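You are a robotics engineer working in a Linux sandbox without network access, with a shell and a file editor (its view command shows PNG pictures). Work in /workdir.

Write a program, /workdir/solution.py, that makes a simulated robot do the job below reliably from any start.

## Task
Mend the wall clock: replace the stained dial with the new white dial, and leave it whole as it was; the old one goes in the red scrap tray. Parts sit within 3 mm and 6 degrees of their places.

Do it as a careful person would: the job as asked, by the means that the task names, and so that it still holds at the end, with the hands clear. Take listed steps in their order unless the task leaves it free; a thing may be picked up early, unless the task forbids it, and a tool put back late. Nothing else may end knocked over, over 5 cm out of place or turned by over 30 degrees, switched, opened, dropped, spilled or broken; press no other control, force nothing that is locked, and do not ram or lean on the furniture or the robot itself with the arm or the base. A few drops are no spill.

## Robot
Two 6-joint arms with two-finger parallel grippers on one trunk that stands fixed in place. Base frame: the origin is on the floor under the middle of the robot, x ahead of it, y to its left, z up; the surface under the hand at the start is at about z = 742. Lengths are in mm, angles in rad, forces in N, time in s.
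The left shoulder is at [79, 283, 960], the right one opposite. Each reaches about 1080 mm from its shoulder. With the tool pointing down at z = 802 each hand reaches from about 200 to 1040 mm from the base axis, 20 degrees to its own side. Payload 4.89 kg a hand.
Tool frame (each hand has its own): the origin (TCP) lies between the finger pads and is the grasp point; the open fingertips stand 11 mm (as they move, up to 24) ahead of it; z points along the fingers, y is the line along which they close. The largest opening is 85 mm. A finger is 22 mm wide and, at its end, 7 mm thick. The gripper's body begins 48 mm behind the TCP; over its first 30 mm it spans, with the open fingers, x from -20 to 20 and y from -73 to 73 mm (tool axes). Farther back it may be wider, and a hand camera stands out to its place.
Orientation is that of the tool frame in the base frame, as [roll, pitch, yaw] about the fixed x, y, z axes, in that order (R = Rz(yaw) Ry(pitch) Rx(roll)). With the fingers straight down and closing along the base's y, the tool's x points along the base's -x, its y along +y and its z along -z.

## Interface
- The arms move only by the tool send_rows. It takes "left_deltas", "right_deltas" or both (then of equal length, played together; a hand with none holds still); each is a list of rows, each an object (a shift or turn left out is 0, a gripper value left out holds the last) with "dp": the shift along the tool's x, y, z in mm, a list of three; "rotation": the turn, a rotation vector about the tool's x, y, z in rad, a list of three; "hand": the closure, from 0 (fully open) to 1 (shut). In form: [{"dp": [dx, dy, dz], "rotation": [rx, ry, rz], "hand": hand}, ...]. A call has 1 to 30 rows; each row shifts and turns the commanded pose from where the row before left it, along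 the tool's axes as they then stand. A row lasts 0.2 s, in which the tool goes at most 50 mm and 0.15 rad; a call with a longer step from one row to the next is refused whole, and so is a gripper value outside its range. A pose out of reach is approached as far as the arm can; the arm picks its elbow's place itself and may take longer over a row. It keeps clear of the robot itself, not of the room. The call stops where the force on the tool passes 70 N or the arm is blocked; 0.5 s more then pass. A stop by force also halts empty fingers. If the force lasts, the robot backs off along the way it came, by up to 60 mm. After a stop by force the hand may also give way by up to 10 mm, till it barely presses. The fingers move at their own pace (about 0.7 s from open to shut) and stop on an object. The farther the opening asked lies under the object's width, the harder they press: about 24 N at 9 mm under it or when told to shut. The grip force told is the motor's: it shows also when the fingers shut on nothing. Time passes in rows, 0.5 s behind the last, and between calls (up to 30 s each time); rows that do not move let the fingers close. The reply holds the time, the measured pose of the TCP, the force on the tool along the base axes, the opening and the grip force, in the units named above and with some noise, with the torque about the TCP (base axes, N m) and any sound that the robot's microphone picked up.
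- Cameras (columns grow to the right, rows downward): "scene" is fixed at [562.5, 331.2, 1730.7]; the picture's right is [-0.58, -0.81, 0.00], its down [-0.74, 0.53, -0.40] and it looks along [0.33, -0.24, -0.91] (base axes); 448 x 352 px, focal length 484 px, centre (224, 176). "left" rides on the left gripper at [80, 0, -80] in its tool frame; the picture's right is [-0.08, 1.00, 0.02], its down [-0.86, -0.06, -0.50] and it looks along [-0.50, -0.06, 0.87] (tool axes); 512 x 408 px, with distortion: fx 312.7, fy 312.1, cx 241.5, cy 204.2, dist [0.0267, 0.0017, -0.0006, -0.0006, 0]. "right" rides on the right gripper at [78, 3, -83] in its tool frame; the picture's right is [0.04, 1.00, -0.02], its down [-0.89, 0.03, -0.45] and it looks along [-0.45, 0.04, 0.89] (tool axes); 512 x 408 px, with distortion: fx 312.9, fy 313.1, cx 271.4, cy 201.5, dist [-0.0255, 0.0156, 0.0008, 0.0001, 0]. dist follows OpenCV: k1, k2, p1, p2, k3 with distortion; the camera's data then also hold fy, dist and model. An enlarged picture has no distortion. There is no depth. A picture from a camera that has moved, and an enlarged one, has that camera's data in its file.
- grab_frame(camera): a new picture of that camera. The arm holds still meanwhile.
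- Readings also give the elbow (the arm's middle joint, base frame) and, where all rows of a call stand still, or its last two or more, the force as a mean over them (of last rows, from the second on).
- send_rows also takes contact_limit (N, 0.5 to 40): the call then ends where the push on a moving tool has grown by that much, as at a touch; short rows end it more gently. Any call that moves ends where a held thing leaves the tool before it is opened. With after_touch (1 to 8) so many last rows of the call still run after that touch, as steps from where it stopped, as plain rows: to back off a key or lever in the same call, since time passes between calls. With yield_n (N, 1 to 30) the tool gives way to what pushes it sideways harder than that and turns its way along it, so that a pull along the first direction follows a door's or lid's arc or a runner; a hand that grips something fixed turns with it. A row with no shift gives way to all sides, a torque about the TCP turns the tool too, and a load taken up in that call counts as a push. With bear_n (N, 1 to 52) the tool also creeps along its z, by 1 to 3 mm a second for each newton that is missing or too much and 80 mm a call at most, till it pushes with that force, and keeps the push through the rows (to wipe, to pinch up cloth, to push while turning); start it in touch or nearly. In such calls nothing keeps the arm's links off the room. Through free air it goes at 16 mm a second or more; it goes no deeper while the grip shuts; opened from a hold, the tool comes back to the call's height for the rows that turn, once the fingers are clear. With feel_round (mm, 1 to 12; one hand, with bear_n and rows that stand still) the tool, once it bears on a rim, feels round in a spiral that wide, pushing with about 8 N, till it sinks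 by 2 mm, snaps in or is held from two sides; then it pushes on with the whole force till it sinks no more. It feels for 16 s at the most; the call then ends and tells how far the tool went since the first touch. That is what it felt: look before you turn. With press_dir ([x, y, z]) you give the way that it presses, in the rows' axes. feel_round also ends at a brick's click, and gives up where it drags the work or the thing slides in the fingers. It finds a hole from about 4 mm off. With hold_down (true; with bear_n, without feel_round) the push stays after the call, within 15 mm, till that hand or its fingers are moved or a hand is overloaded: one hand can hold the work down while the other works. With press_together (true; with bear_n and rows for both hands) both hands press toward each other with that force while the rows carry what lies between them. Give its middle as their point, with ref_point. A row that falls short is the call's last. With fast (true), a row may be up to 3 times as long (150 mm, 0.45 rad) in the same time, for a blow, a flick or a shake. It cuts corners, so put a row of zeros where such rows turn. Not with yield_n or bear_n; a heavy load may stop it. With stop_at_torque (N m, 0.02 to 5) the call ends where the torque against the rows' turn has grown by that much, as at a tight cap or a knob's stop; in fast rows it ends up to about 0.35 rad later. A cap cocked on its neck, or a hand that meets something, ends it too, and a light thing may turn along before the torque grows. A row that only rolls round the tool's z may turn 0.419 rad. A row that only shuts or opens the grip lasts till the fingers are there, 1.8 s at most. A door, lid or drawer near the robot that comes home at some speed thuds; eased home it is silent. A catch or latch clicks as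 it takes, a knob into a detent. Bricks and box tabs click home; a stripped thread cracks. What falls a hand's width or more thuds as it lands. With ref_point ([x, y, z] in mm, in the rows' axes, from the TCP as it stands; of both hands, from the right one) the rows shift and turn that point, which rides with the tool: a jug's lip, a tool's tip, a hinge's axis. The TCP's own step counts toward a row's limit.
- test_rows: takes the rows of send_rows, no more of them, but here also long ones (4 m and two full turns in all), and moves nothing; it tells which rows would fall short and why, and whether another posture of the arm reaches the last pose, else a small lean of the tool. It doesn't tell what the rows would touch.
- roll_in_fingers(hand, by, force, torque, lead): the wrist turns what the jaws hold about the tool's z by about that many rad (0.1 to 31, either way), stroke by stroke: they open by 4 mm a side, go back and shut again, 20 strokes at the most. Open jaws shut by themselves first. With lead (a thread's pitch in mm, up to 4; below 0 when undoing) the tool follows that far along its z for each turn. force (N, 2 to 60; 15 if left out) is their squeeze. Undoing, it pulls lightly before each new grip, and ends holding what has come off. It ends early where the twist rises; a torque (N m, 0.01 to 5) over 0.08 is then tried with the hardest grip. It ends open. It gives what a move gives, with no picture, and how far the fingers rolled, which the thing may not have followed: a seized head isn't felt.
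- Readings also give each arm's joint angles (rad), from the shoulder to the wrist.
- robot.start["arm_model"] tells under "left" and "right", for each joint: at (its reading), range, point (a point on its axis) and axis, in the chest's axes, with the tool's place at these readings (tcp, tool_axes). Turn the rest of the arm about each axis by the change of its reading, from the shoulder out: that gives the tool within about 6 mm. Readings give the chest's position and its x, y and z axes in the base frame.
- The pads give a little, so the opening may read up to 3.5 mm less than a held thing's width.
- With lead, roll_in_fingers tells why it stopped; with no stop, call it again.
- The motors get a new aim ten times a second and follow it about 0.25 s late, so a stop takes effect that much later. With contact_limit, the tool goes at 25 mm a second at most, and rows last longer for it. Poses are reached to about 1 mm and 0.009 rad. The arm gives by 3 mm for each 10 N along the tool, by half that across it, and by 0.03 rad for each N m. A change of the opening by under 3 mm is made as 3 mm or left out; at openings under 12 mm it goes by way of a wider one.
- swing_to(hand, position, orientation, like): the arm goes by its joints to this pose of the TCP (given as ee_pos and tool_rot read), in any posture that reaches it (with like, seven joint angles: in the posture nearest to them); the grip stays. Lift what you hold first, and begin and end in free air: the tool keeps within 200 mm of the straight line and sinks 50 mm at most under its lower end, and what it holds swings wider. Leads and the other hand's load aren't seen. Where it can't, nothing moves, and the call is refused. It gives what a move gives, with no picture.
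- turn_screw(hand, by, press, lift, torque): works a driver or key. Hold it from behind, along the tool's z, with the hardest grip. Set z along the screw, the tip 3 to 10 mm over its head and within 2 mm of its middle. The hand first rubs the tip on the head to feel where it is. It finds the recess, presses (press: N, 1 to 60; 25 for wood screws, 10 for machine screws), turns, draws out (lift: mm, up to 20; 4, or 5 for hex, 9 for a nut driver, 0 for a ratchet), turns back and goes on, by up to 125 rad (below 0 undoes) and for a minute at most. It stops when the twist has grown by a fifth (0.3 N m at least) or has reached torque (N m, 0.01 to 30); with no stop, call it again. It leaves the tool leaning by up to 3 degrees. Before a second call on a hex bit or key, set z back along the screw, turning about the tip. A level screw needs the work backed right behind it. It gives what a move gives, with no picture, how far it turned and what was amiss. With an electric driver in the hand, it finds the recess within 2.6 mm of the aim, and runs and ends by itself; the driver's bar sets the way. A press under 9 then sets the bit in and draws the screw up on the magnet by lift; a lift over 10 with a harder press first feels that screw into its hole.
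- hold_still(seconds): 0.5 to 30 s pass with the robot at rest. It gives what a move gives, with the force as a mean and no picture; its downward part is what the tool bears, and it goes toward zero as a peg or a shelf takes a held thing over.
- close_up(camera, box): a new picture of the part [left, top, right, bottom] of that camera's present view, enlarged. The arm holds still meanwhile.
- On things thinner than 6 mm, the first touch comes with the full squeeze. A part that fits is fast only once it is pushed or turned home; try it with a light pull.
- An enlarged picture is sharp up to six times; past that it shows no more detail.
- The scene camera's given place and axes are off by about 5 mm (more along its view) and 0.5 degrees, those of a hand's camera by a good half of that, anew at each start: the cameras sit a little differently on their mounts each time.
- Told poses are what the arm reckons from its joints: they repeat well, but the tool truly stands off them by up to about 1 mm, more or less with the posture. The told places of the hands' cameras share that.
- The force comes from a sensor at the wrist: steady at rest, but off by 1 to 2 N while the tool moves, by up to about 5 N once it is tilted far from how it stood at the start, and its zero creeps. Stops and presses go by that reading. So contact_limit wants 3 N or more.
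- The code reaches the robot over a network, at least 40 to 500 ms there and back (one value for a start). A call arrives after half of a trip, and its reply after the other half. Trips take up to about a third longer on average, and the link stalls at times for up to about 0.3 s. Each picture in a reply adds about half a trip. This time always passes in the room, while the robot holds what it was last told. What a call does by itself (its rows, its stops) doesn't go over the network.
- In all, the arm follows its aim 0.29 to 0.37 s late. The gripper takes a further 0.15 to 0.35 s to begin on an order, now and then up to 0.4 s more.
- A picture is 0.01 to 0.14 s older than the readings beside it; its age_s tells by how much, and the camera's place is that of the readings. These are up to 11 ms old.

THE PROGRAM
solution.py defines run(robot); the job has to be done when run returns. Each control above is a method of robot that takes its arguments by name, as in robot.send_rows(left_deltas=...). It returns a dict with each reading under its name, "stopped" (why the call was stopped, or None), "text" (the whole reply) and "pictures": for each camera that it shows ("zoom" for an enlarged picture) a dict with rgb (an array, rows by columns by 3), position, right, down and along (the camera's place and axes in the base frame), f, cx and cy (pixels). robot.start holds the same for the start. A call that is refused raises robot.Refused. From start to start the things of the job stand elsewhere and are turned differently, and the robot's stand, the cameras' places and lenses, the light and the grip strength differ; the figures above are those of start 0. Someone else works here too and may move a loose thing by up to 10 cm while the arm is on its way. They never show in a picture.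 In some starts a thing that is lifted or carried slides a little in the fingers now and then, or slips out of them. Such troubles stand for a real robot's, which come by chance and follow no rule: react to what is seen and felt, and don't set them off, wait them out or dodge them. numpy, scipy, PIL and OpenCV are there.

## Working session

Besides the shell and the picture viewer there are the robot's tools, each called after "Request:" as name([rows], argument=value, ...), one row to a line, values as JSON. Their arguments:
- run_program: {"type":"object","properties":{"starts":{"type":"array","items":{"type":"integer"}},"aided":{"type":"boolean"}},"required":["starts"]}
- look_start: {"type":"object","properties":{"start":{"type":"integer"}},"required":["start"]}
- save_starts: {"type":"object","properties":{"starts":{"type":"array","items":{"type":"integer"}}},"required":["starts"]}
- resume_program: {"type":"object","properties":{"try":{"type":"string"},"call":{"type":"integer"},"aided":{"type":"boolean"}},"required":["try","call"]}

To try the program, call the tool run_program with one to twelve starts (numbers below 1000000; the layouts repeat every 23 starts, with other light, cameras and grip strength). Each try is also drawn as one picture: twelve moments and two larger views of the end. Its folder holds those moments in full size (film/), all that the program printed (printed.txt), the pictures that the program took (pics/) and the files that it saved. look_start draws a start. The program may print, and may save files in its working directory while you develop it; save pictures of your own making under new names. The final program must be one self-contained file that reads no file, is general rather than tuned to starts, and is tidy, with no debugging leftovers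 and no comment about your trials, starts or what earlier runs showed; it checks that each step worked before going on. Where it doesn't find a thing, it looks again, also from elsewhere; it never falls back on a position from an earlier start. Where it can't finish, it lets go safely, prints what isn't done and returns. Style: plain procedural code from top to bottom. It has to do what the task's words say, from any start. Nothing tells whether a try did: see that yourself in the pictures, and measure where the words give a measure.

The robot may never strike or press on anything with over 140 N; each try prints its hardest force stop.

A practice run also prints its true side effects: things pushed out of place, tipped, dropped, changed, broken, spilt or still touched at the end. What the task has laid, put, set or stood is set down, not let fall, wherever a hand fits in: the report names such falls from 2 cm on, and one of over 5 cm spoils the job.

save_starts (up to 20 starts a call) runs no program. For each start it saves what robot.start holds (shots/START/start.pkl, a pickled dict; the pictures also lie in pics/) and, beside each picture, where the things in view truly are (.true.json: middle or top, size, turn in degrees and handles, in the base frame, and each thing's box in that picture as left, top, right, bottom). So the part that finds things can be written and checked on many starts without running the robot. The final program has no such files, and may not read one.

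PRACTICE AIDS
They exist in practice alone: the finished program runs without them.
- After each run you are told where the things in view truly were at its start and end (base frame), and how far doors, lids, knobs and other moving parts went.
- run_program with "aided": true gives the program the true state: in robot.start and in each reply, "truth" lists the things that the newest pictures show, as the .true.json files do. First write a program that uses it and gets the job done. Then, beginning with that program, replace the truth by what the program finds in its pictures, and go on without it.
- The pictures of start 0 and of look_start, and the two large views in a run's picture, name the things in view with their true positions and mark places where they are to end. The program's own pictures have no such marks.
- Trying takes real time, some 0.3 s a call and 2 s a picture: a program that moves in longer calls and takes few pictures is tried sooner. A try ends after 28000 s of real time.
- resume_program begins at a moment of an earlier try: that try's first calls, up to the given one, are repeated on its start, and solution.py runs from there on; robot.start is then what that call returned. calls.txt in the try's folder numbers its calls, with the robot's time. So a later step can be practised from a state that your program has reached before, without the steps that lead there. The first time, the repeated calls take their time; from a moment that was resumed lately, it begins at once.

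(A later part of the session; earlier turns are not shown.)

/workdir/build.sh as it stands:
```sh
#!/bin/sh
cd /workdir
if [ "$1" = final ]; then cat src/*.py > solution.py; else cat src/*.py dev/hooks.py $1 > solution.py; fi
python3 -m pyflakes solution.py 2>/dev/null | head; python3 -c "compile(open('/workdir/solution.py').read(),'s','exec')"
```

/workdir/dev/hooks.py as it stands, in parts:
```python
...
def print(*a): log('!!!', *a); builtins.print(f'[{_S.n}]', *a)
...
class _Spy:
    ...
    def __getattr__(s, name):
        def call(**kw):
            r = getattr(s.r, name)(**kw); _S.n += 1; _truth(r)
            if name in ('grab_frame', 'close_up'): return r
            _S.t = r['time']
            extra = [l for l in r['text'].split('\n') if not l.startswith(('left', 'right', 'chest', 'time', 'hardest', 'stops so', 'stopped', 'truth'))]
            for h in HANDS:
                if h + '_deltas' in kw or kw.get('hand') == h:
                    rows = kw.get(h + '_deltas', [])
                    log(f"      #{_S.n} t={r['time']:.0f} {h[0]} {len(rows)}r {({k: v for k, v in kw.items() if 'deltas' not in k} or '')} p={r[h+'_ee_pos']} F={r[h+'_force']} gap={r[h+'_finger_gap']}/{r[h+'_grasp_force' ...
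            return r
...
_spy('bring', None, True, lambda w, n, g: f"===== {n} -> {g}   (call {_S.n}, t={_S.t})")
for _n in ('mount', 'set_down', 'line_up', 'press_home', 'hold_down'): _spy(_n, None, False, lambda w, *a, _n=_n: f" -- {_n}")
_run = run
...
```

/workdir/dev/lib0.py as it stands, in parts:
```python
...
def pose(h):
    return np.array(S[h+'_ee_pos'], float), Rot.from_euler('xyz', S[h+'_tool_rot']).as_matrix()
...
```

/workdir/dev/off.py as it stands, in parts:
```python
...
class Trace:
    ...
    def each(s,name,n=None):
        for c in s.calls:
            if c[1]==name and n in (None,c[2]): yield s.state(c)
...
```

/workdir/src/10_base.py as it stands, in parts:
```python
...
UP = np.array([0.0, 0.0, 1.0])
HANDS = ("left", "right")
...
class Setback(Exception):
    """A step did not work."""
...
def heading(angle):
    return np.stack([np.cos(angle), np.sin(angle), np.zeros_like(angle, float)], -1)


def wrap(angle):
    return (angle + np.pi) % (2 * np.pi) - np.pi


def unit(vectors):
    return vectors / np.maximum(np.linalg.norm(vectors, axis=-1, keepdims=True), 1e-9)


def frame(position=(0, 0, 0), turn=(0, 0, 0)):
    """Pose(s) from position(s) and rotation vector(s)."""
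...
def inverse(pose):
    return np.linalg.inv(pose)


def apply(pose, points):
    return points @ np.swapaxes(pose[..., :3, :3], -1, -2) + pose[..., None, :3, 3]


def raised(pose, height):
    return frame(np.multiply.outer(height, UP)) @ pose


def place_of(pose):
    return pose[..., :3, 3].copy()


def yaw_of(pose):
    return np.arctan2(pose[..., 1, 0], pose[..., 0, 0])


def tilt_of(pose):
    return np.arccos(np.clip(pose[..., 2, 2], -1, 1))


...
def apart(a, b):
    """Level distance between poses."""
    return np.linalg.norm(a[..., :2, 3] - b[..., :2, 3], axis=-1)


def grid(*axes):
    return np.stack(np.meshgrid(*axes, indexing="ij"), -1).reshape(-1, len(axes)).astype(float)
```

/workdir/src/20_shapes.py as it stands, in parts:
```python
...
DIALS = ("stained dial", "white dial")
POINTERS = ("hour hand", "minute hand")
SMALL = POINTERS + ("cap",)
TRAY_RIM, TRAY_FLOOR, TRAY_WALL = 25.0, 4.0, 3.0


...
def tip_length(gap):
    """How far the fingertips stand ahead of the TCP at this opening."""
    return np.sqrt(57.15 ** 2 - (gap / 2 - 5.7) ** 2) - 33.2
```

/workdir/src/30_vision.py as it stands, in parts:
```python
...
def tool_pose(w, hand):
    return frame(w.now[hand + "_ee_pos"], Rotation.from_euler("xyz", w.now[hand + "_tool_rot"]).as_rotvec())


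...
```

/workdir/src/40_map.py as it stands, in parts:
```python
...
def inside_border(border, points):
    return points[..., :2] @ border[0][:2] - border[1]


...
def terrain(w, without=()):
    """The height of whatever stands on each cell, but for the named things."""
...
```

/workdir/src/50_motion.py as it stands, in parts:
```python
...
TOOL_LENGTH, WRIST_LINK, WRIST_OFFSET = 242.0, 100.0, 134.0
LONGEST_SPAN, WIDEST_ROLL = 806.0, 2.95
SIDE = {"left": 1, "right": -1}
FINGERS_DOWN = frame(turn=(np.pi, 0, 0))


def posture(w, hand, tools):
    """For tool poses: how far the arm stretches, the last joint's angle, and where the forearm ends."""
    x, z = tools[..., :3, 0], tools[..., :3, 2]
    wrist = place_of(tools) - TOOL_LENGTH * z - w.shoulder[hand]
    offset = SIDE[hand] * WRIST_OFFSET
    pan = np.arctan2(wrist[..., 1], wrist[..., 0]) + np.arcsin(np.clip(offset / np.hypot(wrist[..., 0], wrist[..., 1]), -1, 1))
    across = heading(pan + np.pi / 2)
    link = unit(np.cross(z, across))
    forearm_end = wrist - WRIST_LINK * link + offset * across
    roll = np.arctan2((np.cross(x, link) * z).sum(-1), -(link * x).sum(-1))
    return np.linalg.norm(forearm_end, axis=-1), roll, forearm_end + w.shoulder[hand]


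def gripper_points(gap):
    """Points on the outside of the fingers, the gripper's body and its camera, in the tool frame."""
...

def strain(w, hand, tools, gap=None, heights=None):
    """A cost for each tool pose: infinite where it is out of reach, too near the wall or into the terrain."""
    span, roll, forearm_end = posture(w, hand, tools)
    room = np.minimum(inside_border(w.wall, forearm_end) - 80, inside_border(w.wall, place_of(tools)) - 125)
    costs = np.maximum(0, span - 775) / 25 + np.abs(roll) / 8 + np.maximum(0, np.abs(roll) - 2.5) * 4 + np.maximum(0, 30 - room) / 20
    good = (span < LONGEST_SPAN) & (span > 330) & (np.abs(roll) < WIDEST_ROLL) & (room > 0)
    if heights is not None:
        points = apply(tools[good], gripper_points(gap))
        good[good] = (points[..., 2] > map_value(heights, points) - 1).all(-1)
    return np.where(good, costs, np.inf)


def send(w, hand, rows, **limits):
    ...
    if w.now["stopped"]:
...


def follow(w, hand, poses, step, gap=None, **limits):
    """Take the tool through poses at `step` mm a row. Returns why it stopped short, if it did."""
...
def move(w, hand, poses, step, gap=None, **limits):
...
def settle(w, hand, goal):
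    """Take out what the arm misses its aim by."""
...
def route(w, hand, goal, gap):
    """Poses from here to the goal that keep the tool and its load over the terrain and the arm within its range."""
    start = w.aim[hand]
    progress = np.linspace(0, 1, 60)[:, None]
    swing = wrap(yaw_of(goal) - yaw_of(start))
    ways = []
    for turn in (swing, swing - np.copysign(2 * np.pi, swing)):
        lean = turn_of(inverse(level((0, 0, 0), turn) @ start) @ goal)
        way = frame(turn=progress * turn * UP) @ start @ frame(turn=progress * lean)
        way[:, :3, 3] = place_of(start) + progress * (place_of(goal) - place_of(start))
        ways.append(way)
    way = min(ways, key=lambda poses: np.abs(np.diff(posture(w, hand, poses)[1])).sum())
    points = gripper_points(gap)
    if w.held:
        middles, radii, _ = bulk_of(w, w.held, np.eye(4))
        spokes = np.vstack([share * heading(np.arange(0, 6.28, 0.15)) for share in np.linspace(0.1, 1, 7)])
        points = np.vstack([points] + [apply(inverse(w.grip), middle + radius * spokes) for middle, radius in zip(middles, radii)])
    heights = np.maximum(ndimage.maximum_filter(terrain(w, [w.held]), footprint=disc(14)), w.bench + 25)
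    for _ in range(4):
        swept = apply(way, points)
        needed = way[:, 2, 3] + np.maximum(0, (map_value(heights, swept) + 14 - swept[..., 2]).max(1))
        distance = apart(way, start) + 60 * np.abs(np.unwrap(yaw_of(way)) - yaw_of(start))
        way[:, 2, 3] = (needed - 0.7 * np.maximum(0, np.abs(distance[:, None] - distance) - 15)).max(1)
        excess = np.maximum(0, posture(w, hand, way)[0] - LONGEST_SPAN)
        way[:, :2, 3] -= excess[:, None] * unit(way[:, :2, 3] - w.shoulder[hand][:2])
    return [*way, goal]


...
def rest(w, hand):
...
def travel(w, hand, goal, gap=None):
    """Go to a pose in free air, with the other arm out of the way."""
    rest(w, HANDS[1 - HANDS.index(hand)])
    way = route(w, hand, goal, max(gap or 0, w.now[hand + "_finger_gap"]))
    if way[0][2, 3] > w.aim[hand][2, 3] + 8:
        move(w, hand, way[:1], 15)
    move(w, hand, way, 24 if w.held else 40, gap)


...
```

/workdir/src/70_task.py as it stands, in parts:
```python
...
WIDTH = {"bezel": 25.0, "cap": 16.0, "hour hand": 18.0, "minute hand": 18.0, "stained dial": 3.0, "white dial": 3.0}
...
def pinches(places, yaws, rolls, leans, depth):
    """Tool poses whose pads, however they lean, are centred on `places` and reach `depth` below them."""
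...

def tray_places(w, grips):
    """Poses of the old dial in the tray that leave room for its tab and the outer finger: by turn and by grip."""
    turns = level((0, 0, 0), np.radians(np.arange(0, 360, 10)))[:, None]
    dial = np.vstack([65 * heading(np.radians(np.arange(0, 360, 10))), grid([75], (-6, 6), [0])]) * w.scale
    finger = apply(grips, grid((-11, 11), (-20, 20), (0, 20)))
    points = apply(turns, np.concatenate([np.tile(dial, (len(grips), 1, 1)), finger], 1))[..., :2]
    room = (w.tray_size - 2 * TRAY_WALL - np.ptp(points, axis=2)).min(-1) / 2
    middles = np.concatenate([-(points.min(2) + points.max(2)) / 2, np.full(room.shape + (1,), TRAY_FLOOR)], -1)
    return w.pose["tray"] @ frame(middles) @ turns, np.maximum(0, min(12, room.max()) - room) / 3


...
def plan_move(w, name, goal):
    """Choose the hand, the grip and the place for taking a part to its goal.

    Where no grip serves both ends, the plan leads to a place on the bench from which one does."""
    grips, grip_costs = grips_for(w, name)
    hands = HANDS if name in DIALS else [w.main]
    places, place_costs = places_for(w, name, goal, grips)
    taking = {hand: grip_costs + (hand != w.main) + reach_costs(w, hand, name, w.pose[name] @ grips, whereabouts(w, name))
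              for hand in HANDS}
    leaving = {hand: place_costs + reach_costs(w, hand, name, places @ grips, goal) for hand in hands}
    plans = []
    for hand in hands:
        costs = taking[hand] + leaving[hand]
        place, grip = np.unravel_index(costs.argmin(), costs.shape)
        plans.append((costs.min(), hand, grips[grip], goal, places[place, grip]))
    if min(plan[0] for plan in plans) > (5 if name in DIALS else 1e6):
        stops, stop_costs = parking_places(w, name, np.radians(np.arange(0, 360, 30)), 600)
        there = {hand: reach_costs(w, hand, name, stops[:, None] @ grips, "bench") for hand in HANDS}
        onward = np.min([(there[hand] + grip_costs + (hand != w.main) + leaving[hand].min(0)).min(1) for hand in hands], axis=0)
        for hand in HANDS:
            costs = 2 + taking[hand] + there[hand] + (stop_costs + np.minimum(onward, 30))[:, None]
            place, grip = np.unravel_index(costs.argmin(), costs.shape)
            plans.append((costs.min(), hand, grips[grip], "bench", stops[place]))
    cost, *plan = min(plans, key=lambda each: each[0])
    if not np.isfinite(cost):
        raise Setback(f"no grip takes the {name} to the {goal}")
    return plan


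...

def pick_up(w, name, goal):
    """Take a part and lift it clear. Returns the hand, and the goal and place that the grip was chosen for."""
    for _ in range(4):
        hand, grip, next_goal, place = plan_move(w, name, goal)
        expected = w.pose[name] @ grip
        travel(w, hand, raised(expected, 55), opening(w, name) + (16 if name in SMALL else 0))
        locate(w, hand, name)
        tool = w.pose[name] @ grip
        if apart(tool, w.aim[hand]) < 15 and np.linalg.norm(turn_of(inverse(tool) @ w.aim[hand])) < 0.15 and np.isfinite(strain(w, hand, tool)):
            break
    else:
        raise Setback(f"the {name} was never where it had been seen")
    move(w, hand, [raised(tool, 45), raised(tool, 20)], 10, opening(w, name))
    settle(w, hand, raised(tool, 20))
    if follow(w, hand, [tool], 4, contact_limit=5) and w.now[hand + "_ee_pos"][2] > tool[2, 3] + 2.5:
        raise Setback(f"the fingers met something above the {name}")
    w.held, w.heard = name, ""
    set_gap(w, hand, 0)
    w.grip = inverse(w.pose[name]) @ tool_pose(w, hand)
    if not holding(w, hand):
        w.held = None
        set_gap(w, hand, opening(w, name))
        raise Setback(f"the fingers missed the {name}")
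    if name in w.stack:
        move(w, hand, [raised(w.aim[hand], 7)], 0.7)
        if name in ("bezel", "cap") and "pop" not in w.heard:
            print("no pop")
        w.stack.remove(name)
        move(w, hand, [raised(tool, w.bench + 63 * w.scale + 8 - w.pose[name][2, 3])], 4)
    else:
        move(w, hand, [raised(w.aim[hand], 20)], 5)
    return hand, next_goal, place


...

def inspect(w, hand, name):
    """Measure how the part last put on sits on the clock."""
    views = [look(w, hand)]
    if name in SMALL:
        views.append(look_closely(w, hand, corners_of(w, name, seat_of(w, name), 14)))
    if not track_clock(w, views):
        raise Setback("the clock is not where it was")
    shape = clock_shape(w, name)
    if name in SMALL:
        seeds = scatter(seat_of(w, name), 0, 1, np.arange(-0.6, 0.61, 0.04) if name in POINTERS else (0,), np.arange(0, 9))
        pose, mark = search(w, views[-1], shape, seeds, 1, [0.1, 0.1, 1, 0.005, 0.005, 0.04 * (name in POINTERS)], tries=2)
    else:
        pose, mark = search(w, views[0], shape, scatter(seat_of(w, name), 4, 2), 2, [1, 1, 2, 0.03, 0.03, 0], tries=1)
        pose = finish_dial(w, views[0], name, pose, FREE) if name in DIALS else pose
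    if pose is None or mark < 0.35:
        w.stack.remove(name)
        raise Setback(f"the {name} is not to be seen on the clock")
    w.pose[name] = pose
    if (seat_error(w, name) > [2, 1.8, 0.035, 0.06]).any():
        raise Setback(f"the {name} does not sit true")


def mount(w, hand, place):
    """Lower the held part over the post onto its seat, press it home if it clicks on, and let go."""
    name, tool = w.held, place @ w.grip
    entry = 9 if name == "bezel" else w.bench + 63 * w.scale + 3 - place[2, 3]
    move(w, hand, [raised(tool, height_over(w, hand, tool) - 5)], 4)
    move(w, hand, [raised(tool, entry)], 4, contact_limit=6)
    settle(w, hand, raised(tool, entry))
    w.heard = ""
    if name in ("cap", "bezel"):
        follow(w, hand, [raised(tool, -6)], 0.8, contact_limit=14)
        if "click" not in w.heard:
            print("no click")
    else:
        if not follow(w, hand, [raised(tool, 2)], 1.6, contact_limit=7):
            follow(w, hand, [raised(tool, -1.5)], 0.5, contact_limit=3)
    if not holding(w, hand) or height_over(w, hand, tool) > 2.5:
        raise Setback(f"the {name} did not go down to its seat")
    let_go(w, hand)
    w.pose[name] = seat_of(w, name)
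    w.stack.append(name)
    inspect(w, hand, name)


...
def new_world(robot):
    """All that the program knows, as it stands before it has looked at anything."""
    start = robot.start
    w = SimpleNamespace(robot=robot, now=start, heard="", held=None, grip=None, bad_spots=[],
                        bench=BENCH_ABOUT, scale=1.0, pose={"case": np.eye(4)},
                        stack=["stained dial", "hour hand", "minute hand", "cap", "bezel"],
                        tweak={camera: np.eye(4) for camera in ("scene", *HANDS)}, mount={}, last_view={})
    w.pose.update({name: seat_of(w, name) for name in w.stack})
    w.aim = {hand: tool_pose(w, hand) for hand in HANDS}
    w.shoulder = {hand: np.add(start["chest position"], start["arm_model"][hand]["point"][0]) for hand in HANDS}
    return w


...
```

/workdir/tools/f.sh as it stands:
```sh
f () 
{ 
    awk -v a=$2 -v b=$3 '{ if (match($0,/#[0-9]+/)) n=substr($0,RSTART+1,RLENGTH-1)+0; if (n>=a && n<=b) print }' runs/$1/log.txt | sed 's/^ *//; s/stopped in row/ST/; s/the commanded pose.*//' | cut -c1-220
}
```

```bash
cd /workdir && . tools/f.sh; f 008_start2 1 34; echo; f 008_start4 12 31
```

```text
#1 t=2 l 6r  p=[430.0, 269.6, 1061.3] F=[0.3, 0.3, 0.3] gap=85.3/0  
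#2 t=5 r 8r  p=[430.2, -270.5, 1062.1] F=[-0.1, 0.1, -0.2] gap=85.3/0  
search [0.5s]   v4 n=70767 mark 0.53
spot_clock [0.5s] True scale 0.983 case at [819.1  -39.31 742.  ] yaw 0.0 tilt 0.0  ERR [-2.07  7.5  -5.  ] yaw 9.0 truetilt 0
map_bench [0.7s] front (array([ 0.98, -0.21,  0.  ]), np.float64(610.3770969060296)) wall (array([-0.21, -0.98,  0.  ]), np.float64(-641.8488925114452))
#6 t=12 r 14r  p=[811.3, -41.6, 916.7] F=[-0.2, 0.1, 0.0] gap=85.3/0  
search [0.3s]   v5 n=8463 mark 0.61
#8 t=16 r 13r  p=[830.4, -81.6, 883.6] F=[0.4, 2.1, 0.6] gap=85.3/0  
search [0.3s]   v6 n=8463 mark 0.56
#10 t=20 r 10r  p=[830.1, -80.9, 1015.1] F=[0.4, 1.5, 0.1] gap=85.3/0  
#11 t=24 r 16r  p=[790.3, -61.3, 885.1] F=[2.4, -0.9, -0.4] gap=85.3/0  
search [0.3s]   v7 n=8463 mark 0.60
#13 t=29 r 16r  p=[836.7, -65.5, 888.5] F=[-0.6, 1.5, 0.1] gap=85.3/0  
search [0.3s]   v8 n=8463 mark 0.62
read_noon [0.0s]   v5 match 0.56
read_noon [0.0s]   v6 match 0.45
read_noon [0.0s]   v7 match 0.55
read_noon [0.0s]   v8 match 0.57
survey_clock [1.6s] scale 0.9703 true 0.9682 tweak [ 0.02 -0.08  1.65] case at [821.33 -47.41 746.45] yaw -9.3 tilt 0.0  ERR [ 0.15 -0.6  -0.55] yaw -0.3 truetilt 0
#15 t=34 r 13r  p=[429.7, -269.6, 1061.3] F=[0.2, -0.2, -0.1] gap=85.3/0  
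search [0.1s]   v9 n=759 mark 0.63
spot_tray [0.0s] True tray at [944.28 232.05 746.45] yaw 86.1 tilt 0.0 size [175.72 179.71]
search [0.1s]   v12 n=441 mark 0.71
read_noon [0.0s]   v12 match 0.70
spot_white_dial [0.1s] True white dial at [ 768.61 -273.27  746.45] yaw -100.3 tilt 0.0  ERR [ 0.83 -0.7  -0.55] yaw -0.3 truetilt 0
map_bench [0.8s] front (array([ 0.98, -0.21,  0.  ]), np.float64(614.235450487336)) wall (array([-0.21, -0.98,  0.  ]), np.float64(-637.3877758714669))
===== bezel -> bench   (call 19, t=33.8)
plan_move [0.1s] right -> bench [ 916.   -376.    746.45] grip [ 24.29 -66.74  41.7 ] lean 0.00
#20 t=41 r 14r  p=[834.5, -117.9, 866.7] F=[-0.2, 0.4, 0.7] gap=37.9/0  
search [0.1s]   v13 n=29 mark 0.73
track_clock [0.1s] True case at [821.53 -47.1  746.49] yaw -9.3 tilt 0.0  ERR [ 0.35 -0.29 -0.51] yaw -0.3 truetilt 0
#22 t=44 r 6r  p=[834.5, -118.0, 832.4] F=[0.0, 0.1, 0.4] gap=37.9/0  
#23 t=45 r 2r  p=[834.4, -117.3, 833.4] F=[0.2, 0.1, 0.1] gap=37.9/0  
#24 t=46 r 2r  p=[835.3, -117.1, 833.5] F=[0.0, -0.2, -0.1] gap=37.9/0  
#25 t=48 r 2r  p=[834.3, -116.3, 833.6] F=[-0.3, 0.4, 0.1] gap=37.9/0  
#26 t=50 r 7r {'contact_limit': 5} p=[834.2, -116.3, 813.7] F=[0.1, 0.5, 0.2] gap=37.9/0  
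#27 t=52 r 2r  p=[834.4, -117.6, 813.2] F=[0.5, -3.2, 0.5] gap=26.0/42  
#28 t=56 r 12r  p=[834.8, -116.8, 816.6] F=[0.0, 0.1, -8.6] gap=26.0/42  
!!! no pop
#29 t=59 r 11r  p=[835.1, -116.6, 856.6] F=[0.2, 0.1, -8.9] gap=26.0/42  
-- line_up
#30 t=60 r 2r  p=[835.1, -117.0, 869.2] F=[-0.2, 0.3, -9.0] gap=26.0/42  
#31 t=64 r 16r  p=[928.8, -446.7, 833.4] F=[0.1, 0.4, -7.8] gap=26.0/42  
search [0.2s]   v14 n=3213 mark 0.82
measure_grip [0.2s] bezel at [ 915.37 -376.21  791.59] yaw -9.2 tilt 0.6  ERR [ 0.37 -0.21  0.59] yaw -0.2 truetilt 1 intool [ 0.35 71.29 41.61]
-- set_down
#33 t=66 r 2r  p=[929.3, -445.7, 828.2] F=[0.6, -0.3, -7.9] gap=26.0/42  
#34 t=68 r 11r {'contact_limit': 4} p=[929.2, -445.8, 814.0] F=[-0.2, 0.5, -8.0] gap=26.0/42 ST 6 (right hand): the force on the tool changed by as much as was asked; 
!!! bezel: the bezel did not come to stand at the right height
-- line_up

#12 t=22 l 16r  p=[836.0, 105.1, 890.7] F=[0.5, 0.6, 0.2] gap=85.2/0  
search [0.3s]   v8 n=8463 mark 0.65
read_noon [0.0s]   v5 match 0.58
read_noon [0.0s]   v6 match 0.50
read_noon [0.0s]   v7 match 0.52
read_noon [0.0s]   v8 match 0.55
survey_clock [1.6s] scale 1.0666 true 1.0641 tweak [0.06 2.24 2.45] case at [840.6  128.7  738.57] yaw 7.9 tilt 0.0  ERR [-0.05 -0.15 -0.43] yaw -0.1 truetilt 0
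#14 t=26 l 17r  p=[429.5, 270.0, 1061.5] F=[0.0, 0.2, 0.2] gap=85.2/0  
search [0.1s]   v9 n=759 mark 0.62
spot_tray [0.0s] True tray at [908.92 461.86 738.57] yaw 81.6 tilt 0.0 size [199.73 184.02]
search [0.1s]   v12 n=441 mark 0.63
read_noon [0.0s]   v12 match 0.71
spot_white_dial [0.2s] True white dial at [ 911.27 -154.28  738.57] yaw -169.9 tilt 0.0  ERR [ 1.84 -0.06  0.57] yaw 0.1 truetilt 0
map_bench [0.8s] front (array([0.99, 0.13, 0.  ]), np.float64(645.2048388791694)) wall (array([ 0.13, -0.99, -0.  ]), np.float64(-569.8764098561263))
===== bezel -> bench   (call 18, t=26.4)
plan_move [0.1s] left -> bench [700.   308.   738.57] grip [-26.7  -73.37  44.44] lean 0.00
#19 t=32 l 14r  p=[823.7, 52.4, 864.2] F=[0.0, 0.5, 0.4] gap=41.2/0  
search [0.1s]   v13 n=29 mark 0.71
track_clock [0.1s] True case at [840.59 128.81 738.54] yaw 7.7 tilt 0.0  ERR [-0.06 -0.03 -0.46] yaw -0.3 truetilt 0
#21 t=34 l 6r  p=[822.8, 52.3, 829.3] F=[-0.7, 0.3, 0.7] gap=41.2/0  
#22 t=35 l 2r  p=[824.0, 52.5, 830.3] F=[-0.1, 0.0, 0.5] gap=41.2/0  
#23 t=37 l 7r {'contact_limit': 5} p=[824.0, 52.7, 810.4] F=[0.5, 0.1, 0.6] gap=41.2/0  
#24 t=39 l 2r  p=[823.9, 52.2, 810.6] F=[-0.7, -2.4, 0.9] gap=28.4/42  
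#25 t=42 l 12r  p=[824.8, 53.1, 813.6] F=[0.1, 1.3, -10.2] gap=28.4/42  
!!! no pop
#26 t=45 l 12r  p=[824.6, 52.4, 857.6] F=[0.6, 0.3, -11.5] gap=28.4/42  
-- line_up
#27 t=46 l 2r  p=[824.5, 52.6, 872.3] F=[0.3, 0.7, -11.4] gap=28.4/42  
#28 t=50 l 12r  p=[683.3, 231.2, 828.2] F=[0.0, 0.1, -10.9] gap=28.4/42  
search [0.2s]   v14 n=3213 mark 0.69
measure_grip [0.2s] bezel at [699.61 307.32 782.23] yaw 7.9 tilt 1.2  ERR [-0.39 -0.68  0.23] yaw -0.1 truetilt 0 intool [ 0.08 77.8  46.16]
-- set_down
#30 t=51 l 2r  p=[683.5, 230.4, 823.2] F=[-0.3, 0.3, -10.9] gap=28.4/42  
#31 t=53 l 11r {'contact_limit': 4} p=[683.0, 231.0, 810.9] F=[0.8, -0.4, -11.6] gap=28.4/42 ST 6 (left hand): the force on the tool changed by as much as was asked; 
!!! bezel: the bezel did not come to stand at the right height
-- line_up
```

```bash
cd /workdir
python3 - <<'E'
import re
def sub(f,a,b):
    s=open(f).read(); assert s.count(a)==1,(f,a,s.count(a)); open(f,'w').write(s.replace(a,b))
f='src/50_motion.py'
sub(f,'''def strain(w, hand''','''def arm_balls(w, hand, tools, gap):
    """Balls that enclose the gripper and the wrist at these tool poses: their middles and radii."""
    half, tip = gap / 2, tip_length(gap)
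    balls = np.array([(0, half + 4, tip - 8, 13), (0, half + 6, tip - 25, 15), (0, half + 15, tip - 50, 23), (0, 40, -55, 30)])
    balls = np.vstack([balls, balls * [1, -1, 1, 1], grid([0], [0], (-90, -135, -180), [46]), (0, 0, -TOOL_LENGTH, 65), (84, 0, -88, 36)])
    middles, forearm_end = apply(tools, balls[:, :3]), posture(w, hand, tools)[2][..., None, :]
    elbow_way = (forearm_end + w.shoulder[hand]) / 2
    links = [(middles[..., -2:-1, :] + forearm_end) / 2, forearm_end, (2 * forearm_end + elbow_way) / 3]
    return np.concatenate([middles, *links], -2), np.r_[balls[:, 3], 125, 65, 75]


def room_between(w, hand, tools, gap, helper_tools):
    """The least distance between the two arms, by pose of this hand and by pose of the other, shut hand."""
    (ours, our_radii), (theirs, their_radii) = arm_balls(w, hand, tools, gap), arm_balls(w, OTHER[hand], helper_tools, 0)
    return np.array([(np.linalg.norm(theirs[:, :, None] - each, axis=3) - their_radii[:, None] - our_radii).min((1, 2)) for each in ours])


def strain(w, hand''')
sub(f,'''SIDE = {"left": 1, "right": -1}
''','''SIDE = {"left": 1, "right": -1}
OTHER = {"left": "right", "right": "left"}
''')
sub(f,'rest(w, HANDS[1 - HANDS.index(hand)])','rest(w, OTHER[hand])')
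sub(f,'''    if w.held:
        middles''','''    if w.held and hand == w.holder:
        middles''')
f='src/70_task.py'
sub(f,'''def tray_places(''','''def touches(points, leans):
    """Tool poses that put the shut fingertips on points, from all sides, with a cost for each."""
    which, yaws, leans = grid(np.arange(len(points)), np.radians(np.arange(0, 360, 15)), leans).T
    tools = pinches(points[which.astype(int)], yaws, 0 * leans, leans, 0.01) @ frame((0, 0, -tip_length(0)))
    return tools, 2 * leans ** 2


def steadying_poses(w, helper, name):
    """Where the other hand can hold the clock down while a part is pulled off it, with a cost for each."""
    spots = 70.7 * UP[None] if name == "bezel" else 38 * heading(np.radians([-135, -45, 45, 90, 135, 180])) + 35 * UP
    tools, costs = touches(apply(w.pose["case"], spots * w.scale), np.arange(0.3, 1.15, 0.1))
    heights = terrain(w, ["case"] + w.stack)
    costs = costs + strain(w, helper, tools, 0, heights) + strain(w, helper, raised(tools, 30))
    best = np.argsort(costs)[:150]
    return tools[best], costs[best]


def steadying_costs(w, hand, name, tools):
    """By pose of the pulling hand and of the other: the cost of holding the clock down. Also the other's poses."""
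    poses, costs = steadying_poses(w, OTHER[hand], name)
    room = np.minimum(*(room_between(w, hand, tools, WIDTH[name], raised(poses, height)) for height in (0, 15)))
    return poses, np.where(room > 4, costs + np.maximum(0, 25 - room) / 6, np.inf)


def tray_places(''')
sub(f,'''    leaving = {hand''','''    if name in CLICKING and name in w.stack:
        taking[w.main] += np.minimum(steadying_costs(w, w.main, name, w.pose[name] @ grips)[1].min(1), 20)
    leaving = {hand''')
sub(f,'''def pick_up(''','''def touch(w, hand, tool):
    """Lower the shut fingers till they touch, which should be at this pose."""
    move(w, hand, [raised(tool, 7)], 4, contact_limit=5)
    settle(w, hand, raised(tool, 7))
    if not follow(w, hand, [raised(tool, -6)], 1, contact_limit=4):
        raise Setback("the fingers did not meet the clock")


def bear(w, hand, force, **options):
    """Press straight down with this force."""
    send(w, hand, [{}] * 12, bear_n=force, press_dir=(-w.aim[hand][2, :3]).tolist(), **options)
    w.aim[hand] = tool_pose(w, hand)


def pull_off(w, hand, name):
    """Pull the held part out of its catch, while the other hand holds the clock down."""
    helper, start = OTHER[hand], w.aim[hand]
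    poses, (costs,) = steadying_costs(w, hand, name, start[None])
    if not np.isfinite(costs.min()):
        raise Setback("the other hand cannot hold the clock down")
    over = raised(poses[costs.argmin()], 15)
    aside = frame(-60 * unit(over[:3, 2] * [1, 1, 0])) @ over @ frame((0, 0, -70))
    move(w, helper, route(w, helper, aside, 85), 40, 0)
    move(w, helper, [over], 10)
    touch(w, helper, poses[costs.argmin()])
    slack = w.now[hand + "_force"][2]
    bear(w, helper, 45, hold_down=True)
    for height in np.arange(1.5, 22, 1.5):
        move(w, hand, [raised(start, height)], 0.7)
        if "pop" in w.heard:
            break
    print(name, "pop at", height, w.heard)
    move(w, helper, [over], 2)
    move(w, helper, [aside], 15)
    w.aim[helper] = tool_pose(w, helper)
    rest(w, helper)


def pick_up(''')
sub(f,'w.held, w.heard = name, ""','w.held, w.holder, w.heard = name, hand, ""')
sub(f,'''        move(w, hand, [raised(w.aim[hand], 7)], 0.7)
        if name in ("bezel", "cap") and "pop" not in w.heard:
            print("no pop")
''','''        if name in CLICKING:
            pull_off(w, hand, name)
        else:
            move(w, hand, [raised(w.aim[hand], 7)], 0.7)
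''')
sub(f,'''    if name in ("cap", "bezel"):
        follow(w, hand, [raised(tool, -6)], 0.8, contact_limit=14)
        if "click" not in w.heard:
            print("no click")
''','''    if name in CLICKING:
        follow(w, hand, [raised(tool, -3)], 0.8, contact_limit=8)
''')
sub(f,'''    inspect(w, hand, name)

''','''    inspect(w, hand, name)
    if name in CLICKING and "click" not in w.heard:
        press_home(w, hand, name)

''')
sub(f,'''def mount(''','''def press_home(w, hand, name):
    """Press on a part with shut fingers, harder each time, till it clicks."""
    spots = 15 * UP[None] if name == "cap" else 68 * heading(np.radians(np.arange(0, 360, 45))) + 31 * UP
    tools, costs = touches(apply(w.pose[name], spots * w.scale), (0, 0.2, 0.4))
    costs = costs + strain(w, hand, tools) + apart(tools, w.aim[hand]) / 200 + np.abs(wrap(yaw_of(tools) - yaw_of(w.aim[hand]))) / 4
    tool = tools[costs.argmin()]
    travel(w, hand, raised(tool, 30), 0)
    touch(w, hand, tool)
    for force in (10, 15, 20, 25, 30, 35, 40, 45, 52):
        bear(w, hand, force)
        if "click" in w.heard:
            break
    print(name, "click at", force, w.heard)
    move(w, hand, [raised(tool, 40)], 6)
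    w.aim[hand] = tool_pose(w, hand)


def mount(''')
sub(f,'held=None, grip=None','held=None, holder=None, grip=None')
sub('src/20_shapes.py','SMALL = POINTERS + ("cap",)\n','SMALL = POINTERS + ("cap",)\nCLICKING = ("cap", "bezel")\n')
sub('dev/hooks.py',"""gap={r[h+'_finger_gap']}/{r[h+'_grasp_force']:.0f}\"""","""gap={r[h+'_finger_gap']}/{r[h+'_grasp_force']:.0f}" + (f" otherF={r[OTHER[h]+'_force']} {r[OTHER[h]+'_ee_pos']}" if np.linalg.norm(r[OTHER[h]+'_force']) > 4 else '')""")
sub('dev/hooks.py',"if 'deltas' not in k}","if 'deltas' not in k and k != 'press_dir'}")
sub('dev/hooks.py',"'hold_down'): _spy","'pull_off'): _spy")
E
cat > tools/sub.py <<'E'
def sub(f,a,b):
    f='/workdir/'+f
    s=open(f).read(); assert s.count(a)==1,(f,a,s.count(a)); open(f,'w').write(s.replace(a,b))
E
cat dev/t2.py; ./build.sh
```

```text
from off import *
ims=[]
for s in range(12):
    w0,V,T=shot(s); t=time.time()
    w=new_world(SimpleNamespace(start=w0.now)); w.mount=w0.mount
    for h in HANDS: align_to_fingers(w,h,[V[h]])
    ok=spot_clock(w,V['scene']); e=place_of(w.pose['case'])[:2]-T['cream bezel']['centre'][:2]; es=w.scale-T['cream bezel']['size'][0]/174
    w.scale=T['clock case']['size'][1]/229.3; w.bench=T['clock case']['foot_top_z'][0]
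    w.pose['case']=level((*T['cream bezel']['centre'][:2],w.bench),np.radians(T['clock case']['yaw']+90)); w.pose.update({n:seat_of(w,n) for n in w.stack})
    w.main = min(HANDS, key=lambda hand: np.linalg.norm(place_of(w.pose["case"]) - w.shoulder[hand]))
    align_scene_camera(w,V['scene'])
    ok2=spot_tray(w,V['scene']) or spot_tray(w,V['left'])
    tr=T.get('scrap'); d=T['white dial']; y=np.radians(d['yaw']+90)
    w.pose['white dial']=level(np.array([*d['centre'][:2],w.bench])-5*heading(y),y)
    map_bench(w,list(V.values()))
    print(s,ok,e.round(),f'{es:.3f}',ok2,(place_of(w.pose['tray'])[:2]-tr['top'][:2]).round(),w.tray_size.round(),np.array(tr['size'])+6,round((np.degrees(yaw_of(w.pose['tray']))-tr['yaw']+45)%90-45,1),f'{time.time()-t:.1f}s',end=' | ')
    im=flatten(V['scene'],map_plane(w.bench))[0]
    for name,goal in [("bezel", "bench"), ("cap", "bench"), ("minute hand", "bench"), ("hour hand", "bench"),("stained dial", "tray"), ("white dial", "clock"), ("hour hand", "clock"), ("minute hand", "clock"),("cap", "clock"), ("bezel", "clock")]:
      try:
        for k in range(3):
            hand,grip,g2,place=plan_move(w,name,goal)
            if name in DIALS or abs(grip[2,0])>0.01: print(name[:5],hand[0],g2,f'{grip[2,0]:.1f}',end='; ')
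            if name in w.stack: w.stack.remove(name)
            if name=='white dial' and g2=='clock': H=terrain(w)-w.bench
            w.pose[name]=place
            if g2=='clock': w.stack.append(name)
            if g2==goal: break
      except Setback as e: print('!!',e,end=';')
    print(f'{time.time()-t:.1f}s')
    im[...,1]=np.where((H>0)&(w.clutter==0),im[...,1]*.5+120,im[...,1]); im[...,2]=np.where(w.clutter>0,255,im[...,2]); im[...,0]=np.where(w.clutter>100,0,im[...,0])
    im[np.abs(np.minimum(inside_border(w.front,MAP_CELLS),inside_border(w.wall,MAP_CELLS)))<2.5]=(255,255,0)
    ims.append(im[::-1,::-1].astype(np.uint8))
tile(ims,4,labels=list(range(12)))
```

```bash
cd /workdir && python3 - <<'E'
import sys; sys.path.insert(0,'tools')
from sub import sub
f='src/50_motion.py'
sub(f,'''the last joint's angle, and where the forearm ends."""''','''the last joint's angle, and where the wrist's two corners are."""''')
sub(f,'''roll, forearm_end + w.shoulder[hand]''','''roll, np.stack([forearm_end - offset * across, forearm_end], -2) + w.shoulder[hand]''')
sub(f,'''    middles, forearm_end = apply(tools, balls[:, :3]), posture(w, hand, tools)[2][..., None, :]
    elbow_way = (forearm_end + w.shoulder[hand]) / 2
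    links = [(middles[..., -2:-1, :] + forearm_end) / 2, forearm_end, (2 * forearm_end + elbow_way) / 3]
    return np.concatenate([middles, *links], -2), np.r_[balls[:, 3], 125, 65, 75]
''','''    return np.concatenate([apply(tools, balls[:, :3]), posture(w, hand, tools)[2]], -2), np.r_[balls[:, 3], 68, 68]
''')
sub(f,'''    span, roll, forearm_end = posture(w, hand, tools)
    room = np.minimum(inside_border(w.wall, forearm_end) - 80,''','''    span, roll, corners = posture(w, hand, tools)
    room = np.minimum(inside_border(w.wall, corners).min(-1) - 80,''')
sub('dev/t2.py','''            if name in w.stack: w.stack.remove(name)''','''            if name in CLICKING and name in w.stack:
                P,(c,)=steadying_costs(w,hand,name,(w.pose[name]@grip)[None]); p=P[c.argmin()]
                print(f'[{name} {hand[0]} {place_of(w.pose["case"])[:2]} c{c.min():.1f} lean{np.pi-tilt_of(p):.1f} room{room_between(w,hand,(w.pose[name]@grip)[None],20,p[None])[0,0]:.0f} span{posture(w,OTHER[hand],p)[0]:.0f}]',end=' ')
            if name in w.stack: w.stack.remove(name)''')
sub('dev/t2.py',"    print(s,ok,e.round()","    print(s,end=' ')\n    if 0: print(s,ok,e.round()")
E
cd dev && python3 t2.py
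```

```text
0 [bezel l [854.  44.] cinf lean0.3 room-61 span769] [cap l [854.  44.] cinf lean0.3 room-53 span758] stain l tray 0.0; white r clock 0.4; 2.0s
1 [bezel l [890. 165.] cinf lean0.9 room9 span778] cap l bench -0.3; [cap l [890. 165.] c6.1 lean1.0 room6 span775] stain l tray 0.0; white l bench 0.0; white l clock 0.0; 4.4s
2 [bezel r [821. -47.] cinf lean0.3 room-100 span756] [cap r [821. -47.] cinf lean0.3 room-54 span756] stain l tray 0.0; white r clock 0.0; 2.0s
3 [bezel l [849. 141.] cinf lean0.5 room-80 span776] [cap l [849. 141.] c5.4 lean1.1 room10 span756] stain l tray 0.0; white l clock 0.0; 1.9s
4 [bezel l [841. 129.] cinf lean0.5 room-89 span764] cap l bench -0.3; [cap l [841. 129.] c4.4 lean0.9 room12 span769] stain l tray 0.0; white l bench 0.4; white l clock 0.0; 4.8s
5 [bezel l [769. 165.] cinf lean0.3 room-101 span773] [cap l [769. 165.] cinf lean0.3 room-60 span767] stain l tray 0.0; white l clock 0.4; 1.9s
6 [bezel l [803. 122.] cinf lean0.3 room-113 span763] [cap l [803. 122.] cinf lean0.3 room-58 span771] stain l tray 0.0; white l clock 0.0; 2.0s
7 [bezel l [847. 167.] c6.4 lean1.1 room13 span767] [cap l [847. 167.] c6.1 lean1.1 room7 span704] stain l tray 0.0; white l clock 0.4; 2.0s
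8 [bezel l [803. 170.] cinf lean0.4 room-111 span772] cap l bench -0.3; [cap l [803. 170.] c4.3 lean0.9 room15 span744] stain l tray 0.0; white l clock 0.0; 2.0s
9 [bezel l [737. 224.] cinf lean0.4 room-107 span769] [cap l [737. 224.] cinf lean0.3 room-49 span759] stain l tray 0.0; white l clock 0.0; 2.0s
10 [bezel l [722. 254.] cinf lean0.4 room-104 span761] cap l bench -0.3; [cap l [722. 254.] c4.9 lean0.9 room11 span768] stain l tray 0.0; white l clock 0.0; 1.9s
11 [bezel l [806. 245.] cinf lean0.7 room-8 span770] [cap l [806. 245.] c7.2 lean1.1 room8 span716] stain l tray 0.0; white l clock 0.0; 2.0s
```

```bash
cd /workdir && python3 - <<'E'
import sys,re; sys.path.insert(0,'tools')
from sub import sub
f='src/50_motion.py'
s=open(f).read()
a=s.index('def arm_balls'); b=s.index('def strain')
s=s[:a]+'''def gripper_boxes(gap):
    """Boxes (low corner, high corner) that enclose the gripper, its camera and the wrist, in the tool frame."""
    half, tip = gap / 2, tip_length(gap)
    sizes = ((11, half + 7, tip - 5, tip), (11, half + 14, tip - 43, tip - 5), (19, half + 30, -44, tip - 43),
             (20, 60 + gap / 7, -78, -44), (42, 42, -190, -78), (58, 58, -300, -190))
    return np.array([((-x, -y, back), (x, y, front)) for x, y, back, front in sizes] + [((40, -24, -120), (106, 24, -68))])


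def room_between(tools, gap, others):
    """The least distance between the two grippers, by pose of the one and by pose of the other, which is shut."""
    points = np.vstack([grid(*np.linspace(low, high, 3).T) for low, high in gripper_boxes(0)])
    boxes, rooms = gripper_boxes(gap), []
    for tool in tools:
        near = apply(inverse(tool) @ others, points)[:, :, None]
        rooms.append(np.linalg.norm(near - np.clip(near, boxes[:, 0], boxes[:, 1]), axis=3).min((1, 2)))
    return np.array(rooms)


'''+s[b:]
open(f,'w').write(s)
sub(f,'''and where the wrist's two corners are."""''','''and where the forearm ends."""''')
sub(f,'''roll, np.stack([forearm_end - offset * across, forearm_end], -2) + w.shoulder[hand]''','''roll, forearm_end + w.shoulder[hand]''')
sub(f,'''    span, roll, corners = posture(w, hand, tools)
    room = np.minimum(inside_border(w.wall, corners).min(-1) - 80,''','''    span, roll, forearm_end = posture(w, hand, tools)
    room = np.minimum(inside_border(w.wall, forearm_end) - 80,''')
f='src/70_task.py'
s=open(f).read()
a=s.index('def steadying_poses'); b=s.index('def tray_places')
s=s[:a]+'''def steadying_costs(w, hand, name, tools):
    """Poses in which the other hand holds the clock down while this one pulls a part off, and their costs by pulling pose."""
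    s, case, helper = w.scale, w.pose["case"], OTHER[hand]
    spots = np.vstack([radius * heading(np.radians(np.arange(0, 360, 30))) + 35 * UP for radius in (32, 42)])
    if name == "bezel":
        spots = np.vstack([spots, 70.7 * UP])
    poses, costs = touches(apply(case, spots * s), np.arange(0.3, 1.15, 0.1))
    costs += strain(w, helper, poses, 0, terrain(w, ["case", "bezel", *DIALS]))
    costs += 2 + 2 * (unit(poses[:, :2, 2]) * unit(w.shoulder[helper] - w.shoulder[hand] - 0.8 * place_of(case))[:2]).sum(1)
    points = apply(inverse(case) @ poses, gripper_points(0))
    over_rim = np.where(np.hypot(points[..., 0], points[..., 1]) > 60 * s - 4, points[..., 2], 200).min(1) - (57 if name == "bezel" else 42) * s
    costs += np.where(over_rim > 9, np.maximum(0, 18 - over_rim) / 5, np.inf)
    best = np.argsort(costs)[:160]
    room = room_between(tools, WIDTH[name] * s, poses[best])
    return poses[best], np.where(room > 5, costs[best] + np.maximum(0, 25 - room) / 6, np.inf)


'''+s[b:]
open(f,'w').write(s)
sub('dev/t2.py','room_between(w,hand,','room_between(')
sub('dev/t2.py','span{posture','at{apply(inverse(w.pose["case"])@p,np.array([[-10.5,0,23.7]]))[0].round()} dir{np.degrees(np.arctan2(p[1,2],p[0,2])):.0f} span{posture')
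E
cd dev && python3 t2.py
```

```text
0 [bezel l [854.  44.] c3.2 lean0.9 room20 at[ 0.  0. 74.] dir75 span690] [cap l [854.  44.] cinf lean0.3 room0 at[ 22. -38.  37.] dir60 span750] stain l tray 0.0; white r clock 0.4; 2.7s
1 [bezel l [890. 165.] c3.3 lean1.0 room21 at[-0.  0. 73.] dir75 span774] cap l bench -0.3; [cap l [890. 165.] c4.1 lean0.9 room19 at[ 22. -38.  36.] dir75 span766] stain l tray 0.0; white l bench 0.0; white l clock 0.0; 5.0s
2 [bezel r [821. -47.] c3.8 lean0.5 room15 at[20. 35. 34.] dir-75 span715] [cap r [821. -47.] cinf lean0.3 room0 at[-0. 41. 34.] dir-60 span714] stain l tray 0.0; white r clock 0.0; 2.7s
3 [bezel l [849. 141.] c3.1 lean0.6 room24 at[ -0. -40.  34.] dir75 span727] cap l bench -0.3; [cap l [849. 141.] c3.8 lean0.8 room15 at[ 20. -35.  34.] dir90 span754] stain l tray 0.0; white l clock 0.0; 2.7s
4 [bezel l [841. 129.] c2.8 lean0.5 room24 at[ 22. -39.  37.] dir75 span769] [cap l [841. 129.] cinf lean0.3 room0 at[ -0. -45.  37.] dir60 span769] stain l tray 0.0; white l bench 0.4; white l clock 0.0; 5.8s
5 [bezel l [769. 165.] c3.9 lean0.5 room13 at[-34. -20.  33.] dir75 span682] [cap l [769. 165.] cinf lean0.3 room0 at[ 20. -34.  33.] dir75 span747] stain l tray 0.0; white l clock 0.4; 2.7s
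6 [bezel l [803. 122.] c3.5 lean0.5 room17 at[ 21. -36.  34.] dir60 span706] [cap l [803. 122.] cinf lean0.3 room0 at[ 21. -36.  34.] dir60 span746] stain l tray 0.0; white l clock 0.0; 2.8s
7 [bezel l [847. 167.] c2.9 lean0.9 room21 at[ 0.  0. 76.] dir75 span741] cap l bench -0.3; [cap l [847. 167.] c3.4 lean0.8 room17 at[-23. -39.  38.] dir75 span714] stain l tray 0.0; white l clock 0.4; 2.8s
8 [bezel l [803. 170.] c2.9 lean0.9 room22 at[ 0.  0. 75.] dir75 span704] [cap l [803. 170.] cinf lean0.3 room0 at[ -0. -45.  37.] dir75 span759] stain l tray 0.0; white l clock 0.0; 2.7s
9 [bezel l [737. 224.] c3.4 lean0.5 room19 at[ 21. -36.  35.] dir75 span729] [cap l [737. 224.] cinf lean0.3 room0 at[ 21. -36.  35.] dir75 span766] stain l tray 0.0; white l clock 0.0; 2.8s
10 [bezel l [722. 254.] c4.1 lean0.8 room12 at[ 0.  0. 67.] dir75 span698] [cap l [722. 254.] cinf lean0.3 room0 at[ -0. -40.  33.] dir75 span760] stain l tray 0.0; white l clock 0.0; 2.8s
11 [bezel l [806. 245.] c3.0 lean0.6 room28 at[-21. -36.  35.] dir75 span750] cap l bench -0.3; [cap l [806. 245.] c3.2 lean0.8 room17 at[-21. -36.  35.] dir75 span727] stain l tray 0.0; white l clock 0.0; 2.8s
```

```bash
cd /workdir && python3 - <<'E'
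import sys,re; sys.path.insert(0,'tools')
from sub import sub
f='src/70_task.py'
sub(f,'np.arange(0.3, 1.15, 0.1))','np.arange(0.4 if name == "bezel" else 0.6, 1.15, 0.1))')
sub(f,'''    costs += 2 + 2 * (unit(poses[:, :2, 2]) * unit(w.shoulder[helper] - w.shoulder[hand] - 0.8 * place_of(case))[:2]).sum(1)
''','''    costs += 4 + 4 * SIDE[helper] * unit(poses[:, :2, 2])[:, 1]
''')
E
cd dev && python3 t2.py | cut -c1-200; cd ..; ./build.sh
```

```text
0 [bezel l [854.  44.] c2.7 lean0.9 room21 at[-0.  0. 74.] dir90 span727] cap l bench -0.3; [cap l [854.  44.] c3.4 lean0.8 room17 at[ 22. -38.  37.] dir105 span783] stain l tray 0.0; white r clock 0.
1 [bezel l [890. 165.] c3.1 lean1.0 room21 at[-0.  0. 73.] dir75 span774] [cap l [890. 165.] c6.2 lean1.0 room12 at[ -0. -44.  36.] dir75 span744] stain l tray 0.0; white l bench 0.0; white l clock 0.
2 [bezel r [821. -47.] c2.7 lean0.6 room24 at[ 0. 41. 34.] dir-90 span709] cap r bench -0.3; [cap r [821. -47.] c3.4 lean0.8 room14 at[-0. 41. 34.] dir-105 span743] stain l tray 0.0; white r clock 0.0
3 [bezel l [849. 141.] c2.8 lean0.6 room23 at[ 20. -35.  34.] dir90 span770] cap l bench -0.3; [cap l [849. 141.] c3.2 lean0.8 room15 at[ 20. -35.  34.] dir90 span754] stain l tray 0.0; white l clock 
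4 [bezel l [841. 129.] c2.5 lean0.9 room21 at[ 0.  0. 75.] dir90 span749] cap l bench -0.3; [cap l [841. 129.] c3.8 lean0.9 room19 at[ 22. -39.  37.] dir90 span761] stain l tray 0.0; white l bench 0.4
5 [bezel l [769. 165.] c3.0 lean0.6 room22 at[ -0. -40.  33.] dir90 span702] cap l bench -0.3; [cap l [769. 165.] c3.5 lean0.8 room14 at[ 20. -34.  33.] dir105 span744] stain l tray 0.0; white l clock
6 [bezel l [803. 122.] c2.6 lean0.6 room26 at[ -0. -41.  34.] dir90 span714] cap l bench -0.3; [cap l [803. 122.] c3.7 lean0.8 room13 at[ 21. -36.  34.] dir105 span762] stain l tray 0.0; white l clock
7 [bezel l [847. 167.] c2.5 lean0.9 room21 at[ 0.  0. 76.] dir90 span772] cap l bench -0.3; [cap l [847. 167.] c3.1 lean0.8 room17 at[  0. -45.  38.] dir90 span764] stain l tray 0.0; white l clock 0.4
8 [bezel l [803. 170.] c2.4 lean0.5 room24 at[-22. -39.  37.] dir105 span758] cap l bench -0.3; [cap l [803. 170.] c3.5 lean0.8 room16 at[ 22. -39.  37.] dir105 span780] stain l tray 0.0; white l cloc
9 [bezel l [737. 224.] c2.7 lean0.6 room28 at[  0. -42.  35.] dir90 span714] cap l bench -0.3; [cap l [737. 224.] c3.1 lean0.8 room16 at[  0. -42.  35.] dir90 span694] stain l tray 0.0; white l clock 
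10 [bezel l [722. 254.] c2.9 lean0.6 room23 at[ -0. -40.  33.] dir105 span757] cap l bench -0.3; [cap l [722. 254.] c3.2 lean0.8 room16 at[ -0. -40.  33.] dir105 span743] stain l tray 0.0; white l clo
11 [bezel l [806. 245.] c2.7 lean0.6 room26 at[-21. -36.  35.] dir90 span774] [cap l [806. 245.] c6.9 lean1.0 room7 at[  0. -42.  35.] dir90 span763] stain l tray 0.0; white l clock 0.0; 3.0s
```

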